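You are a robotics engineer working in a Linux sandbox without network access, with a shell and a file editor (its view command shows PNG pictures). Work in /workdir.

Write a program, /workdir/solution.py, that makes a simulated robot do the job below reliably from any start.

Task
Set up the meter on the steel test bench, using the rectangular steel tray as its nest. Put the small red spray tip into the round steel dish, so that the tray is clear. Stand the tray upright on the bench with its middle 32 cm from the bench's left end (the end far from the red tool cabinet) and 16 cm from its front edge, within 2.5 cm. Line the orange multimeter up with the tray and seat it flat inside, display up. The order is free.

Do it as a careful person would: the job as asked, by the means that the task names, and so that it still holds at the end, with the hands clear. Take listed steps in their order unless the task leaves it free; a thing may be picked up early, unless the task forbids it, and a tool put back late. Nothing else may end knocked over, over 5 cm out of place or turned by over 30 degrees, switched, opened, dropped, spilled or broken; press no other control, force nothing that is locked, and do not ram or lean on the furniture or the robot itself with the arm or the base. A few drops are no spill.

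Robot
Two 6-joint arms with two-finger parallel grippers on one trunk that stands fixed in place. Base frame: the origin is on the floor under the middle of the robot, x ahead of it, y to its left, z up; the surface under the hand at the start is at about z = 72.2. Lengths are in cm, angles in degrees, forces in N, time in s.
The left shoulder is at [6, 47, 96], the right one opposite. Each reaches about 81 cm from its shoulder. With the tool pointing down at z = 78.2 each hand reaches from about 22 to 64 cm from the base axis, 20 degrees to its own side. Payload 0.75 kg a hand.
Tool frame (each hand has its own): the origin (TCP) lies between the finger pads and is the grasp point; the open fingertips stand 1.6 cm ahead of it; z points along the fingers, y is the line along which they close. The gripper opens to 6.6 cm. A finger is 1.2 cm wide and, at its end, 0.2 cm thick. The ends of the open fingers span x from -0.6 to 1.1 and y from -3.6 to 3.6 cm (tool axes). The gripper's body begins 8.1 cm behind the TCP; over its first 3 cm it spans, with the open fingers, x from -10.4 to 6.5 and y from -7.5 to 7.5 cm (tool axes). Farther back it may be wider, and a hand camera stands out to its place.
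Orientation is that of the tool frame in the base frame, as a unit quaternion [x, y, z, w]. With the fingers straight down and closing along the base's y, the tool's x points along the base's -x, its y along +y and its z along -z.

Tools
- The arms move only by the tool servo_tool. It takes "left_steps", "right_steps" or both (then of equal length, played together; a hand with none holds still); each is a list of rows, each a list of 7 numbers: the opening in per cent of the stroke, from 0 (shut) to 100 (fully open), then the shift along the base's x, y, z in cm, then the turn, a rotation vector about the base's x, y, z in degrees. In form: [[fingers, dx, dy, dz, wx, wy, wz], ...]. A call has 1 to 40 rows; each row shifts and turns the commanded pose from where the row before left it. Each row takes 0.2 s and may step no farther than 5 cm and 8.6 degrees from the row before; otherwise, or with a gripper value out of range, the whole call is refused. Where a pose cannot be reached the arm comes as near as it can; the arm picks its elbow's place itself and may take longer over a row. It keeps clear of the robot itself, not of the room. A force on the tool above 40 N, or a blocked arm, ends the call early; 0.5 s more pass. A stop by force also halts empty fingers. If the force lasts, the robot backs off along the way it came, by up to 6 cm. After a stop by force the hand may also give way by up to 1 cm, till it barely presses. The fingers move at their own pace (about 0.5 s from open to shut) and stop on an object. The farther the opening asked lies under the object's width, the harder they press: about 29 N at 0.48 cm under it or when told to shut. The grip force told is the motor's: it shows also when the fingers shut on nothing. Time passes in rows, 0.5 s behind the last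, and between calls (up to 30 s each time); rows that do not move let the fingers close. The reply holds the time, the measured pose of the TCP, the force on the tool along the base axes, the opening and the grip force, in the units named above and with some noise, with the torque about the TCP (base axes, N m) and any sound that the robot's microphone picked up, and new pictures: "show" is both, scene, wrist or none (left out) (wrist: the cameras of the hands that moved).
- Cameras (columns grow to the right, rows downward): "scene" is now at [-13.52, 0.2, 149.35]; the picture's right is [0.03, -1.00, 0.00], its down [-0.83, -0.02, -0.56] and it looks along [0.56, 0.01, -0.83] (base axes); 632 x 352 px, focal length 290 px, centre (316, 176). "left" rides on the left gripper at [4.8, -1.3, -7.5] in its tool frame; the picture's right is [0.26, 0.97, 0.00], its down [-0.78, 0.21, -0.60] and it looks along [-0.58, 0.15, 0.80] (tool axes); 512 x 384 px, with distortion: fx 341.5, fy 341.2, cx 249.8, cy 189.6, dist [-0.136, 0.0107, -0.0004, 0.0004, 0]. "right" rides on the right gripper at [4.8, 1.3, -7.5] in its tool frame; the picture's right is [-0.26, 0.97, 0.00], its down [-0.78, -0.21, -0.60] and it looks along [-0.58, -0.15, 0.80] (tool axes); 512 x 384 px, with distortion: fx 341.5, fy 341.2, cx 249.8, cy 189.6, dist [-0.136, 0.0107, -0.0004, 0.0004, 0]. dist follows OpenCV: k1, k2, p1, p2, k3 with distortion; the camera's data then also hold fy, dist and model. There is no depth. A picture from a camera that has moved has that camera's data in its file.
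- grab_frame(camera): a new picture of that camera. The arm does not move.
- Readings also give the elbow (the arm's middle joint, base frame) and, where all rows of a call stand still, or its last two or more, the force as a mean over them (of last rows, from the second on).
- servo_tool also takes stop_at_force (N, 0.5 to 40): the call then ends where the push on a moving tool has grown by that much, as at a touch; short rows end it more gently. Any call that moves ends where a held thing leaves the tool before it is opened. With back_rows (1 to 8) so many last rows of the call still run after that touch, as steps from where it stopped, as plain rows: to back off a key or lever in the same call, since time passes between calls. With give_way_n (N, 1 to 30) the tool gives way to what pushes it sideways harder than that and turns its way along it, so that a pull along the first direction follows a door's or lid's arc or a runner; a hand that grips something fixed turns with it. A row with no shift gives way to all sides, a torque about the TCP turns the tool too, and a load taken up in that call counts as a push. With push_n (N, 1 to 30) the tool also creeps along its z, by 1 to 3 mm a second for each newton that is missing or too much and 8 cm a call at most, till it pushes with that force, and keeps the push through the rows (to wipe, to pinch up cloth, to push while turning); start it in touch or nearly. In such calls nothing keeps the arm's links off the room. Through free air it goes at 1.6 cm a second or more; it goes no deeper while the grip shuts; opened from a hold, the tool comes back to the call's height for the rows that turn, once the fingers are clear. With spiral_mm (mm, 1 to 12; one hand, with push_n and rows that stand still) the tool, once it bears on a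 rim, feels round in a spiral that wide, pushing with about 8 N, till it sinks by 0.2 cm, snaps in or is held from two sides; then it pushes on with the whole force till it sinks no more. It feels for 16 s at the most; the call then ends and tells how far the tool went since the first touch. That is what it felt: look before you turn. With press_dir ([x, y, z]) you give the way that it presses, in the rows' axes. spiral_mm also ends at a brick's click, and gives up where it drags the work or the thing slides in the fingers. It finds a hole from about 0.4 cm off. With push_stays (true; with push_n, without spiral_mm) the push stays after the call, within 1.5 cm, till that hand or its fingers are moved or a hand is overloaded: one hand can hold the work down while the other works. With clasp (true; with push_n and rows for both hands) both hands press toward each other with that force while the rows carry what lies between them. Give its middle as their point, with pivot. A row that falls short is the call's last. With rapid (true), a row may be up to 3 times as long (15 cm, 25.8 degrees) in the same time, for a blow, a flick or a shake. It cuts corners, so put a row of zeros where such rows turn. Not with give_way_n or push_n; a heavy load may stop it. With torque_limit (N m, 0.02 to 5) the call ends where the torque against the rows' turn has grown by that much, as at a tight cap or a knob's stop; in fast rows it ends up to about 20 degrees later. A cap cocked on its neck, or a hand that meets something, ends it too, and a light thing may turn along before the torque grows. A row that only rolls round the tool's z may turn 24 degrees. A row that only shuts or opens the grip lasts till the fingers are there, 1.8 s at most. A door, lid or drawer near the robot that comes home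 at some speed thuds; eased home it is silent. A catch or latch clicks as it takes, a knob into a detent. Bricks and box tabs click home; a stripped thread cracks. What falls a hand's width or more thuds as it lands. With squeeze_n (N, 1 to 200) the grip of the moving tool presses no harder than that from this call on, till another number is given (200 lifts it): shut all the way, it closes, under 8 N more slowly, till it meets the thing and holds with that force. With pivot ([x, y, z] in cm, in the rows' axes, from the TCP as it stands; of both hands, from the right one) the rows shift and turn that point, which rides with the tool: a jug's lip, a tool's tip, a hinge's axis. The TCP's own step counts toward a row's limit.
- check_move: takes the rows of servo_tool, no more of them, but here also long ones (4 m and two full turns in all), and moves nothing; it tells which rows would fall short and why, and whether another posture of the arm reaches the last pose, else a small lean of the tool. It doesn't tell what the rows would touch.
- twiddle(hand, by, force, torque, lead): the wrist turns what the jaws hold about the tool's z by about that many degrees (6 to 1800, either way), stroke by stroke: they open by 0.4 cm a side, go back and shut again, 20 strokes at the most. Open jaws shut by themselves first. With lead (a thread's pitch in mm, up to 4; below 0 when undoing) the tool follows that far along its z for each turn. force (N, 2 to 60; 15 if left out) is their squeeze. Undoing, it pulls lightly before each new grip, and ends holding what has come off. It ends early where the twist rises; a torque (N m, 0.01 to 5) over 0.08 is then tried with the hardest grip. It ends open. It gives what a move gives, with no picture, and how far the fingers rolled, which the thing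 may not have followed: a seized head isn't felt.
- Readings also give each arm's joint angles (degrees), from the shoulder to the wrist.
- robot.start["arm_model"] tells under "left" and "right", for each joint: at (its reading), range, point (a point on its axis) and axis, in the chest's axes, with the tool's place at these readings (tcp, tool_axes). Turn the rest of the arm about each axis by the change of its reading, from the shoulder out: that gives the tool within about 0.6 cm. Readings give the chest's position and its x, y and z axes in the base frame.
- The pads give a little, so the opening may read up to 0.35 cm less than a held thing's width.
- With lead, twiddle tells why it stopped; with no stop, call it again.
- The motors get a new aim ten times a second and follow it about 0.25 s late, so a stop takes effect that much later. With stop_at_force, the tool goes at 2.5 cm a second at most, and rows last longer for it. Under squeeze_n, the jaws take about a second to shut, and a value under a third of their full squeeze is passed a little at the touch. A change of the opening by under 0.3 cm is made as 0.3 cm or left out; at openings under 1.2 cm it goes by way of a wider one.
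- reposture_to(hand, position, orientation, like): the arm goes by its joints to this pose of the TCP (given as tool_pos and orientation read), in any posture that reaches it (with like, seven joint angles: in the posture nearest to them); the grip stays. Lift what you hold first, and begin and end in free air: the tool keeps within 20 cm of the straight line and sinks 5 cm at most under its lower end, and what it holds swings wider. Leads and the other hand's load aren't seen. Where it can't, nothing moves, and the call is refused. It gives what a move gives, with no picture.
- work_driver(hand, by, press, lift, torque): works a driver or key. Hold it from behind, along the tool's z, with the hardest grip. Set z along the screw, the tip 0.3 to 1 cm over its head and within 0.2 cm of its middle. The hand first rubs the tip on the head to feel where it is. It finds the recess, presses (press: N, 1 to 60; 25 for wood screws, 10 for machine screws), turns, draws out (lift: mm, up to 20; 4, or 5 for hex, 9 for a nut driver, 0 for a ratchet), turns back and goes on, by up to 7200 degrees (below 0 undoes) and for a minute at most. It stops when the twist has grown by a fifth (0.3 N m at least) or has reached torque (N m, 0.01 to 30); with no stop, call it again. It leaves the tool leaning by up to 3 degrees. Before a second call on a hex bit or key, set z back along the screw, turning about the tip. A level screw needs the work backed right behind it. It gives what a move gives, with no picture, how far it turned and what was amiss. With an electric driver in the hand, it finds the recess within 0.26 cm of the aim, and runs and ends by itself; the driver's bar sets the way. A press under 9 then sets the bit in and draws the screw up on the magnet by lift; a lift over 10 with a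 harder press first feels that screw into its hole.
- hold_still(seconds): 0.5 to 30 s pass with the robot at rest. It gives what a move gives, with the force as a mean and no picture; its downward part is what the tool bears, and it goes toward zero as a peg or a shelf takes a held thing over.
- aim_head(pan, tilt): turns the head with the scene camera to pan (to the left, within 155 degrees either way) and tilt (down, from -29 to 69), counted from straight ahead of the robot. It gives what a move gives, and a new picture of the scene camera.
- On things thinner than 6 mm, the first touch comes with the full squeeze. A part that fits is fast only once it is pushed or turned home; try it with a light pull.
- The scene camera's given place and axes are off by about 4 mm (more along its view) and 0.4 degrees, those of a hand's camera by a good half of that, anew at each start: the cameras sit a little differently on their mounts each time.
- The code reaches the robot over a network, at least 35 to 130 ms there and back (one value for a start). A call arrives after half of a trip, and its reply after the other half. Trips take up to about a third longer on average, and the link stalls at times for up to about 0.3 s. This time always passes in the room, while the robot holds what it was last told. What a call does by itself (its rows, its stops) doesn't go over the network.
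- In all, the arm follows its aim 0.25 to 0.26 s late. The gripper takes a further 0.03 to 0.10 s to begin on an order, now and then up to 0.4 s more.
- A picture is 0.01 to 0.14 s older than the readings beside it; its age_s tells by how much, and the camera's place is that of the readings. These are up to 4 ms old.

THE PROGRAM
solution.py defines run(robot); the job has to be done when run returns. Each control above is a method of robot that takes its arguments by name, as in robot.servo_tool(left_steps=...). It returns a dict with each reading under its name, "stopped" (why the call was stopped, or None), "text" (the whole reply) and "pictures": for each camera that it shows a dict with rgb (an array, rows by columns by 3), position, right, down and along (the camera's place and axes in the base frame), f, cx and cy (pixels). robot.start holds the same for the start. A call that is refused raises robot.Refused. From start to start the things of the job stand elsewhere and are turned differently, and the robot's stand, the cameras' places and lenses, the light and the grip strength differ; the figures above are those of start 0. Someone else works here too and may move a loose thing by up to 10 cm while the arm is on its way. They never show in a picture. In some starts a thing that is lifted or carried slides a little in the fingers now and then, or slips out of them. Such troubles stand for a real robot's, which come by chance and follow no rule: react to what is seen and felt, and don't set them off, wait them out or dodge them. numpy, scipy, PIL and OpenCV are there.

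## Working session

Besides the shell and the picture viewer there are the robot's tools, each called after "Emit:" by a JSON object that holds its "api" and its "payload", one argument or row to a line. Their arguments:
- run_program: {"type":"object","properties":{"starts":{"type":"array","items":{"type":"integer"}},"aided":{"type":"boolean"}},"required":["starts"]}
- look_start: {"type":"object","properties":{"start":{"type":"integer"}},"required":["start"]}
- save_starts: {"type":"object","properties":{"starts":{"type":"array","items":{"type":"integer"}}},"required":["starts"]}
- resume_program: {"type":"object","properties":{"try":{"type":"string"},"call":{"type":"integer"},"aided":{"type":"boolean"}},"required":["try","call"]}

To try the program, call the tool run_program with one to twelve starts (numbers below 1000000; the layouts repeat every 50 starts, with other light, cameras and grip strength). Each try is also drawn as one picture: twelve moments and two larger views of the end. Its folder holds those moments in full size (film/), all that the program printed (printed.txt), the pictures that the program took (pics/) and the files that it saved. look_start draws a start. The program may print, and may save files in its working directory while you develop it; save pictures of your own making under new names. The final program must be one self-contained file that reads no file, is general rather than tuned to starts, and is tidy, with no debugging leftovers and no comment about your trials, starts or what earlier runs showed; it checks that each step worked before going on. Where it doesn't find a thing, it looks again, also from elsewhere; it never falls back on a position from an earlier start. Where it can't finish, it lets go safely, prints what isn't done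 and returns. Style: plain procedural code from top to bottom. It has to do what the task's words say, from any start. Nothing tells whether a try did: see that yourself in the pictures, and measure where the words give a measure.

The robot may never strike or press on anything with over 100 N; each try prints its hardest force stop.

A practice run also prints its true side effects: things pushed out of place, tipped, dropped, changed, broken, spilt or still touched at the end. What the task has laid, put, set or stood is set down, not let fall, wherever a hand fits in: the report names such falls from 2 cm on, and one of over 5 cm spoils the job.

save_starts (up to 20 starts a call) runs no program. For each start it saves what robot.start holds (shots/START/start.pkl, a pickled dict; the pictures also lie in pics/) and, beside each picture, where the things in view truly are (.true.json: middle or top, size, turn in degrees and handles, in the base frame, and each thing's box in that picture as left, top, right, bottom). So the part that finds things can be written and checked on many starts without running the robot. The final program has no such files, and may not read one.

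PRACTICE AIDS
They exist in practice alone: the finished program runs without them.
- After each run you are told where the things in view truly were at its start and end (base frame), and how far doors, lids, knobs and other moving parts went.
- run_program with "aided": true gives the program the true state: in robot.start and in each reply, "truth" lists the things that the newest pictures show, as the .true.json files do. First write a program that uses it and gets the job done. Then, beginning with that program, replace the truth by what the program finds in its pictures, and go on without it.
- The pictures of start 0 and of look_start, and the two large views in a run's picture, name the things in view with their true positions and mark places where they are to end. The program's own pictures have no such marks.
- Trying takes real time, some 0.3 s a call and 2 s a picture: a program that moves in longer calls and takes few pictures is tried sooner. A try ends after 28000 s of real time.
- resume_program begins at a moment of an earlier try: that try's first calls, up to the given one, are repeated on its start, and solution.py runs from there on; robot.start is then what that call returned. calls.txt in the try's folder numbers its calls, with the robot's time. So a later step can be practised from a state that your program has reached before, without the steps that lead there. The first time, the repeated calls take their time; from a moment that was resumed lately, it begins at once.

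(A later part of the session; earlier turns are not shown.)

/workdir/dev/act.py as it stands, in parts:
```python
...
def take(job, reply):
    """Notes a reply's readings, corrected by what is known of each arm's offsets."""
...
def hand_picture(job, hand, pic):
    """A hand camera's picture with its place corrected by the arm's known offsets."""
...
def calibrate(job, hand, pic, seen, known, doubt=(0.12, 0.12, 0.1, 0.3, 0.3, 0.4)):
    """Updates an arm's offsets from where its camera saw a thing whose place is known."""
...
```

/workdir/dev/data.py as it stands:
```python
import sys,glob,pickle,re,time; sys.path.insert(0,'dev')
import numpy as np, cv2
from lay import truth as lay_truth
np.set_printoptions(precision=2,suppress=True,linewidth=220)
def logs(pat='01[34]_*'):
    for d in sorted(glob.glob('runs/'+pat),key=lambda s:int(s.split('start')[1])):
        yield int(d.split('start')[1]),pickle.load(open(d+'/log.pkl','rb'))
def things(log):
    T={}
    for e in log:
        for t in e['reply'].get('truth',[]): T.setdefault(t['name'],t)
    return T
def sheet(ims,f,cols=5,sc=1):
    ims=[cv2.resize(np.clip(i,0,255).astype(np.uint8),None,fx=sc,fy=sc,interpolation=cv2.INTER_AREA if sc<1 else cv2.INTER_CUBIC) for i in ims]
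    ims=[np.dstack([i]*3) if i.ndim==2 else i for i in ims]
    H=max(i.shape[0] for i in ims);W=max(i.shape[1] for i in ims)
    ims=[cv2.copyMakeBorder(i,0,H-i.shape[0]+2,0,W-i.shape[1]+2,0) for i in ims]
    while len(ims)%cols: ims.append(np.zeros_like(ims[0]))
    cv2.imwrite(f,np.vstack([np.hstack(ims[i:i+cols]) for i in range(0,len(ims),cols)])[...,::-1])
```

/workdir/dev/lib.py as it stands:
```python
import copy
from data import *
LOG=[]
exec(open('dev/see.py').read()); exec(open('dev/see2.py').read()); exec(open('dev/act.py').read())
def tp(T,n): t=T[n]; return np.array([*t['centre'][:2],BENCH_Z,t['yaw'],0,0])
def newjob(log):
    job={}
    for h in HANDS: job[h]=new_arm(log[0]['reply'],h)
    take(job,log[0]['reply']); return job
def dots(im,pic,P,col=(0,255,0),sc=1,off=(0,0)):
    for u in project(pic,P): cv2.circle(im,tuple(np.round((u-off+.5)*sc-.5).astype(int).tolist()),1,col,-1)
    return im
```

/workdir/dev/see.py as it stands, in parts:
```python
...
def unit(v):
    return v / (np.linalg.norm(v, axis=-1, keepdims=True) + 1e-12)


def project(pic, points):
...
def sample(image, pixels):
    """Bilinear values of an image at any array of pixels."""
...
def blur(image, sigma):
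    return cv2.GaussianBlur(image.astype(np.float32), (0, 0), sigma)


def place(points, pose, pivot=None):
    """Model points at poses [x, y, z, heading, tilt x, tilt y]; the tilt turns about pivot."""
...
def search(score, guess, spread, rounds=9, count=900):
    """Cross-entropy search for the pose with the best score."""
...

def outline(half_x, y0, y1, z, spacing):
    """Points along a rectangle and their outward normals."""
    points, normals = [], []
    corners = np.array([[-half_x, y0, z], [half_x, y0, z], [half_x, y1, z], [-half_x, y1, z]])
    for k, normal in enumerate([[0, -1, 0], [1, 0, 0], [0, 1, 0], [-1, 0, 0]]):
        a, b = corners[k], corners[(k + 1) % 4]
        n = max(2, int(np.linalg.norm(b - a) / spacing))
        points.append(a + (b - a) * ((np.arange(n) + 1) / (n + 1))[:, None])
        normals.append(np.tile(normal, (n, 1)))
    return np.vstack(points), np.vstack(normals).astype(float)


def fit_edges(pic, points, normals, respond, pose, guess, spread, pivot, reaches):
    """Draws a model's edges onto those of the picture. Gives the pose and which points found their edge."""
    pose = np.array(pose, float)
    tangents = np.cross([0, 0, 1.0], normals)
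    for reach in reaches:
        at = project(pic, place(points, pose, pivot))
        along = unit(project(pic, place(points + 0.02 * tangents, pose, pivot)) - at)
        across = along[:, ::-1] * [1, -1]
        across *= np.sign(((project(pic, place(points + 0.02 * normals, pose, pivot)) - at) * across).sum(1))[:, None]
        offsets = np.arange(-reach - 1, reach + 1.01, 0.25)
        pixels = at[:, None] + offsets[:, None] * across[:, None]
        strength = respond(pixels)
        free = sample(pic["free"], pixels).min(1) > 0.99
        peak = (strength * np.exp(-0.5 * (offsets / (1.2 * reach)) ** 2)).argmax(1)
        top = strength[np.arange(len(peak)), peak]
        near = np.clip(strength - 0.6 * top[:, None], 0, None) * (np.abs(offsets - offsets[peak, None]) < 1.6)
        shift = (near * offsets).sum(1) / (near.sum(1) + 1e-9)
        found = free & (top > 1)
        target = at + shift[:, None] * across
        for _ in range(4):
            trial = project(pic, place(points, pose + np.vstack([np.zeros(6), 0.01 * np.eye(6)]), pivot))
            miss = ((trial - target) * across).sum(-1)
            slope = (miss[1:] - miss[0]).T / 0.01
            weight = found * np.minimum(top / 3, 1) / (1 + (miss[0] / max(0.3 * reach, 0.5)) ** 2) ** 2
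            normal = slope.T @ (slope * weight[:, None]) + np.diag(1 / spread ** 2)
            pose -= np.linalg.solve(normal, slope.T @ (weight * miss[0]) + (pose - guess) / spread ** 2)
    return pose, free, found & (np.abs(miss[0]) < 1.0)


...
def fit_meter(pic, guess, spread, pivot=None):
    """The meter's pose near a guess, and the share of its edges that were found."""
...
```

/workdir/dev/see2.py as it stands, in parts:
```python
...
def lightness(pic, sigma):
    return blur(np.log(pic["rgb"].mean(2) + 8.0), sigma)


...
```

```bash
cd /workdir; python3 - <<'EOF'
s=open('dev/see.py').read()
a=s.index('def outline('); b=s.index('def fit_edges')
s=s[:a]+'''def outline(half_x, y0, y1, z, spacing, radius=0.01):
    """Points along a rectangle with rounded corners, and their outward normals."""
    corners = np.array([[-half_x, y0, z], [half_x, y0, z], [half_x, y1, z], [-half_x, y1, z]])
    points = np.vstack([np.linspace(a, b, max(2, int(np.linalg.norm(b - a) / spacing)) + 2)[1:-1]
                        for a, b in zip(corners, np.roll(corners, -1, 0))])
    core = np.clip(points, corners[0] + [radius, radius, 0], corners[2] - [radius, radius, 0])
    normals = unit(points - core)
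    return core + radius * normals, normals


'''+s[b:]
open('dev/see.py','w').write(s)
EOF
cat >> dev/see2.py <<'EOF'


RIM = [6.42, 8.92, 3.47, 1.7]


def fit_tray(pic, guess, spread, pivot):
    """The tray's pose near a guess, by the thin bright line of its rim, and the share of it that was found."""
    guess, spread = np.array(guess, float), np.array(spread, float)
    scale = pic["f"] / np.linalg.norm(guess[:3] - pic["position"])
    light = lightness(pic, 1.0)
    rim, out = outline(RIM[0], -RIM[1], RIM[1], RIM[2], 0.4, RIM[3])
    edges = np.clip(np.hypot(*np.gradient(light)) / 0.03, 0, 1) + np.clip((light - lightness(pic, 3.0)) / 0.06, 0, 1)
    free = cv2.erode(pic["free"], np.ones((7, 7)))
    layers = np.dstack([blur(edges, 0.12 * scale) * free, free])

    def score(poses):
        value, seen = sample(layers, project(pic, place(rim[::2], poses, pivot))).mean(1).T
        return value / (0.7 * seen + 0.3)

    def respond(pixels):
        profile = cv2.blur(sample(light, pixels), (1, 3))
        padded = np.pad(profile, ((0, 0), (10, 10)), "edge")
        before, after = padded[:, :-20], padded[:, 20:]
        return np.maximum(profile - (before + after) / 2, 0) / 0.03 + np.abs(after - before) / 0.2

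    pose, _ = search(score, guess, spread, 7, 500)
    pose, free, good = fit_edges(pic, rim, out, respond, pose, guess, spread, pivot, [max(4, 0.3 * scale), 3.5, 3])
    return pose, good.sum() / max(free.sum(), 0.4 * len(free))
EOF
cat > dev/v10.py <<'EOF'
from lib import *
wrap=lambda a,p=360:(a+p/2)%p-p/2
ims=[]
for s,log in logs():
    T=things(log); job=newjob(log); take(job,log[3]['reply']); g=tp(T,'orange multimeter')
    pic=hand_picture(job,'left',job['reply']['pictures']['left'])
    v,q=fit_meter(pic,g,[1.2,1.2,.8,3,2.5,2.5],pic['pivot']); calibrate(job,'left',pic,v,g)
    t=tp(T,'steel drip tray'); o=''
    for k in range(5,len(log)):
        take(job,log[k]['reply']); pic=hand_picture(job,'left',job['reply']['pictures']['left']); t0=time.time()
        v,q=fit_tray(pic,t,[.6,.6,.4,1.5,1,1],pic['pivot'])
        o+=' | %s q%.2f'%(v-t,q)
        if k==5: calibrate(job,'left',pic,v,t)
        im=np.clip(pic['rgb']*1.5,0,255).astype(np.uint8); dots(im,pic,place(outline(RIM[0],-RIM[1],RIM[1],RIM[2],1.3,RIM[3])[0],v,pic['pivot'])); ims.append(im)
    print(s,o,'%.2f'%(time.time()-t0))
sheet(ims[:20],'viz/a.png',5,.75)
EOF
python3 dev/v10.py
```

```text
0  | [ 0.26  0.29  0.24 -0.34 -0.5  -0.11] q0.95 | [ 0.3   0.18  0.62 -0.3   0.64 -0.36] q0.98 0.06
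1  | [-0.17  0.33  0.11  0.35 -0.13 -0.16] q0.95 | [ 0.09  0.21 -0.11  0.13  0.32 -0.01] q0.59 | [-0.09 -0.16 -0.13 -0.5  -0.44 -0.04] q0.92 0.06
2  | [ 0.04  0.36  0.2  -0.43 -0.42  0.15] q0.94 | [-0.1  -0.04 -0.03 -0.45  0.03 -0.09] q0.93 0.06
3  | [ 0.45  0.38  0.21 -0.67 -0.32  0.14] q0.95 | [ 0.02 -0.1   0.12 -0.14  0.12  0.05] q0.97 0.06
4  | [ 0.05  0.19 -0.01  0.18 -0.07 -0.44] q0.94 | [ 0.07  0.22  0.2   0.06  0.68 -0.14] q0.97 0.06
6  | [ 0.06  0.4   0.07 -0.34 -0.81  0.39] q0.97 | [ 0.28  0.34  0.03 -0.    0.27 -0.02] q0.94 | [ 0.03 -0.12 -0.18 -0.15  0.09 -0.11] q0.87 0.07
7  | [ 0.07  0.27  0.38  0.13 -0.01  0.06] q0.93 | [ 0.21  0.16 -0.13 -0.19  0.05 -0.06] q0.41 | [-0.06  0.08 -0.13 -0.05 -0.07 -0.  ] q0.82 0.07
9  | [ 0.03  0.19  0.54 -0.13 -0.65  0.27] q0.93 | [ 0.43 -0.15  0.12  0.09 -0.13 -0.54] q0.93 | [-0.06 -0.37 -0.23 -0.69 -1.02  0.52] q0.88 0.06
13  | [-0.29  0.32  0.2  -0.09 -0.47  0.26] q0.96 | [ 0.03 -0.03  0.02 -0.04  0.48 -0.22] q0.96 | [-0.31 -0.3   0.06 -0.22 -0.51  0.56] q0.95 0.06
17  | [-0.41  0.18  0.37  0.09  0.31 -0.13] q0.97 | [-0.5   0.12  0.32  0.    0.37 -0.06] q0.97 | [ 0.18 -0.1   0.23 -0.03  0.38 -0.08] q0.97 0.06
19  | [-0.22  0.28  0.37 -0.36  0.2  -0.06] q0.94 | [-0.44  0.12  0.35 -0.16  0.51  0.3 ] q0.95 | [ 0.37  0.05  0.12 -0.07  0.15  0.05] q0.93 0.07
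20  | [-0.07  0.21  0.19 -0.05 -0.32 -0.05] q0.96 | [ 0.21  0.15  0.09  0.38  0.93 -0.83] q0.94 | [-0.2  -0.37 -0.14 -0.86 -0.8   0.06] q0.91 0.06
22  | [ 0.02 -0.09  0.5  -0.53 -0.63  1.37] q0.94 | [-0.15  0.29  0.06 -0.42  0.04  0.28] q0.76 | [ 0.6  -0.85  0.28 -0.68 -1.34 -1.39] q0.84 0.07
26  | [-0.17  0.62  0.21 -0.83 -0.71  0.26] q0.95 | [-0.81 -0.02  0.21 -0.68  0.14  0.56] q0.95 | [ 0.57 -0.13  0.07 -0.13 -0.73 -1.05] q0.91 0.06
```

View /workdir/viz/a.png

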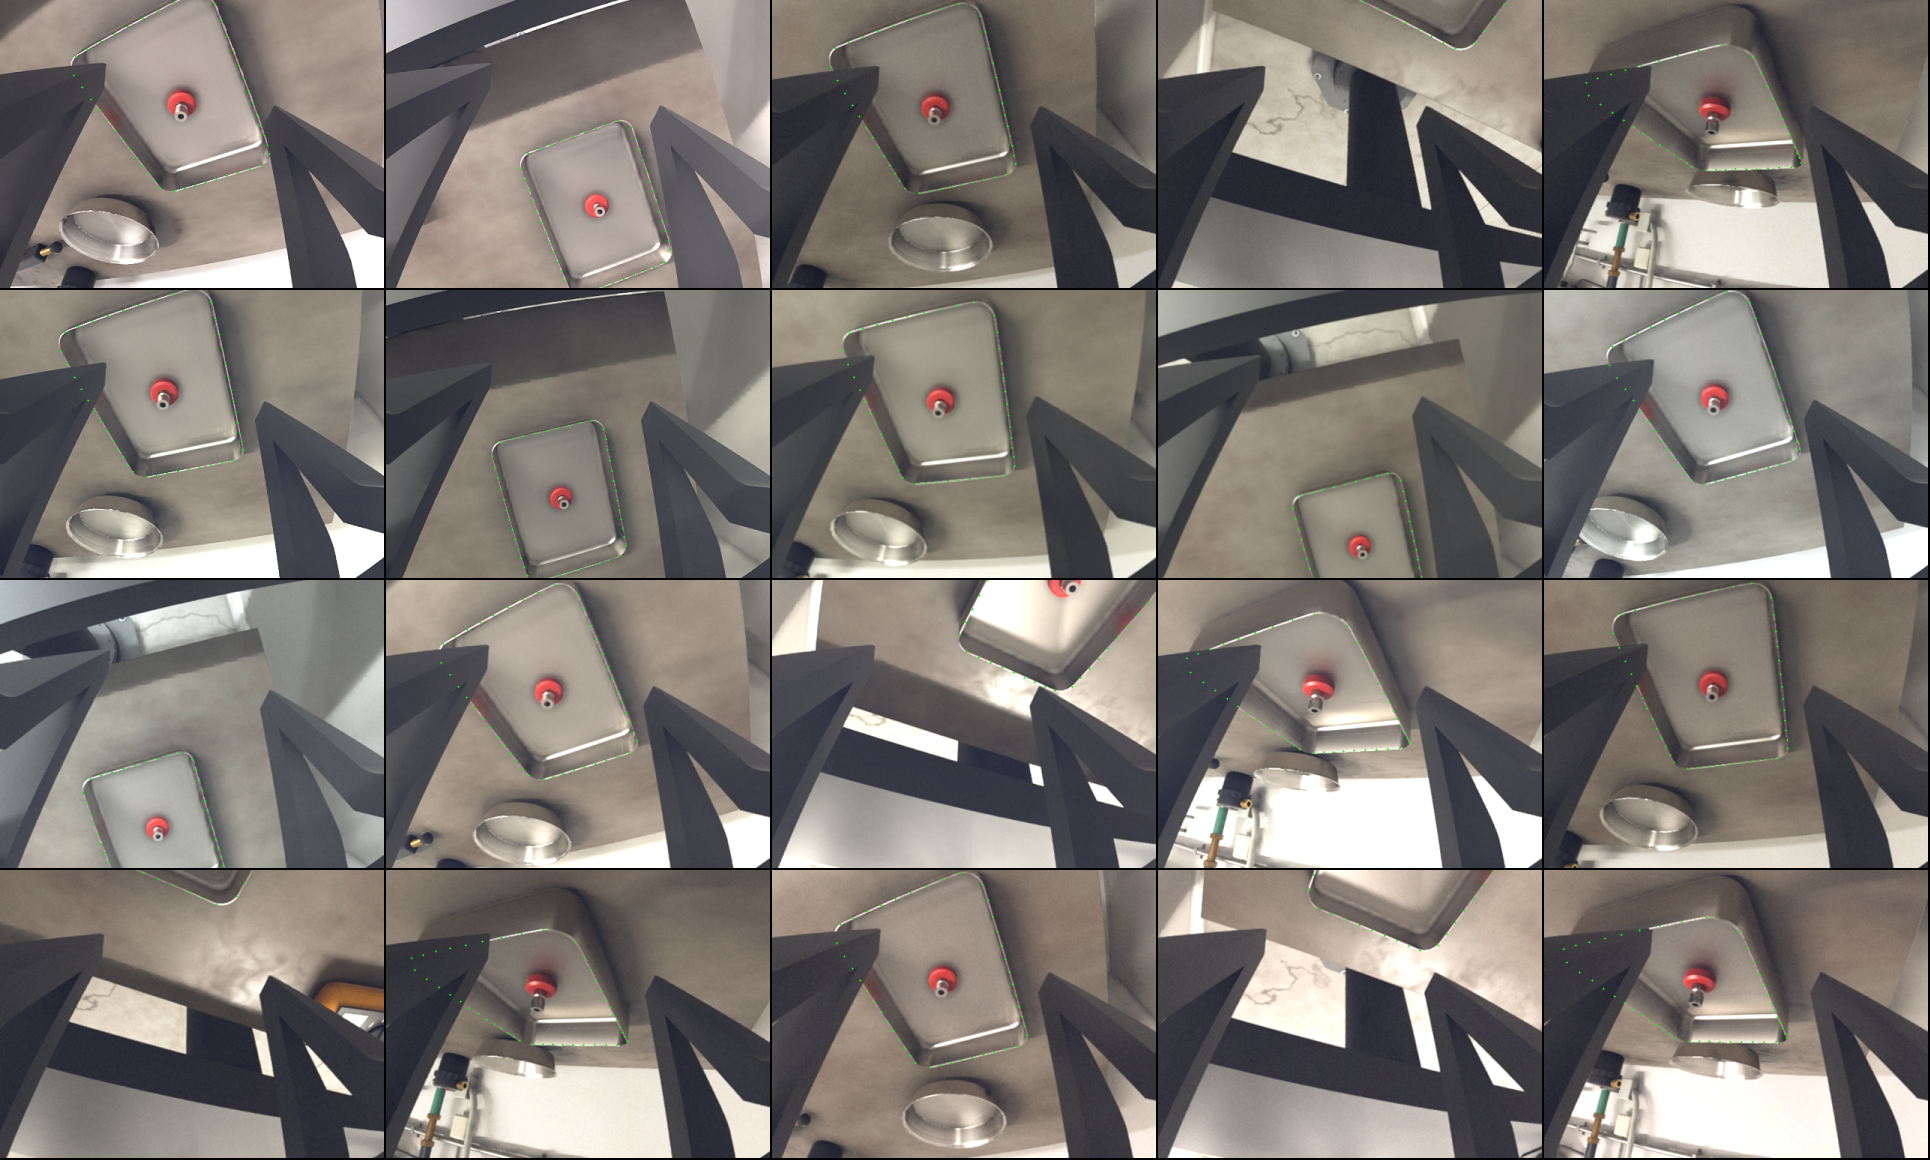

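```bash
cd /workdir; cat > dev/v11.py <<'EOF'
from lib import *
import itertools
data=[]
for s,log in logs():
    T=things(log); job=newjob(log); take(job,log[3]['reply']); g=tp(T,'orange multimeter')
    pic=hand_picture(job,'left',job['reply']['pictures']['left'])
    v,q=fit_meter(pic,g,[1.2,1.2,.8,3,2.5,2.5],pic['pivot']); calibrate(job,'left',pic,v,g)
    t=tp(T,'steel drip tray')
    for k in (5,7) if len(log)>7 else (5,6):
        take(job,log[k]['reply']); data.append((hand_picture(job,'left',job['reply']['pictures']['left']),t,k))
for r in ([6.42,8.92,3.47,1.7],[6.5,9.0,3.47,1.7],[6.47,8.97,3.47,1.5],[6.47,8.97,3.47,1.9],[6.44,8.97,3.47,1.7],[6.5,8.97,3.47,1.7]):
    RIM[:]=r; R=[(fit_tray(p,t,[1,1,.7,2.5,2,2],p['pivot']),t,k) for p,t,k in data]
    print(r,'q%.3f'%np.mean([a[0][1] for a in R]),*[np.mean([a[0][0]-a[1] for a in R if a[2]==k],0) for k in (5,6,7)])
EOF
python3 dev/v11.py
```

```text
[6.42, 8.92, 3.47, 1.7] q0.937 [-0.02  0.28  0.26 -0.22 -0.33  0.17] [ 0.24  0.1   0.25 -0.22  0.68  0.01] [-0.1   0.03  0.2  -0.43 -0.39 -0.09]
[6.5, 9.0, 3.47, 1.7] q0.946 [ 0.03  0.18  0.01 -0.18 -0.21 -0.11] [ 0.33  0.1  -0.1  -0.21  0.68 -0.13] [ 0.06 -0.1   0.09 -0.38 -0.32 -0.17]
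[6.47, 8.97, 3.47, 1.5] q0.974 [ 0.    0.24  0.06 -0.19 -0.36 -0.09] [ 0.2   0.16 -0.08 -0.23  0.49 -0.42] [-0.04 -0.04  0.23 -0.38 -0.17  0.04]
[6.47, 8.97, 3.47, 1.9] q0.886 [ 0.02  0.19  0.13 -0.19 -0.15  0.05] [ 0.3   0.09  0.03 -0.22  0.7  -0.08] [ 0.   -0.05  0.13 -0.4  -0.37 -0.14]
[6.44, 8.97, 3.47, 1.7] q0.938 [ 0.08  0.28  0.21 -0.24 -0.41  0.37] [ 0.35  0.1   0.18 -0.23  0.67  0.13] [-0.03 -0.01  0.18 -0.47 -0.42 -0.01]
[6.5, 8.97, 3.47, 1.7] q0.943 [-0.06  0.16 -0.01 -0.14 -0.1  -0.39] [ 0.27  0.1  -0.11 -0.2   0.69 -0.24] [ 0.03 -0.1   0.09 -0.31 -0.28 -0.26]
```

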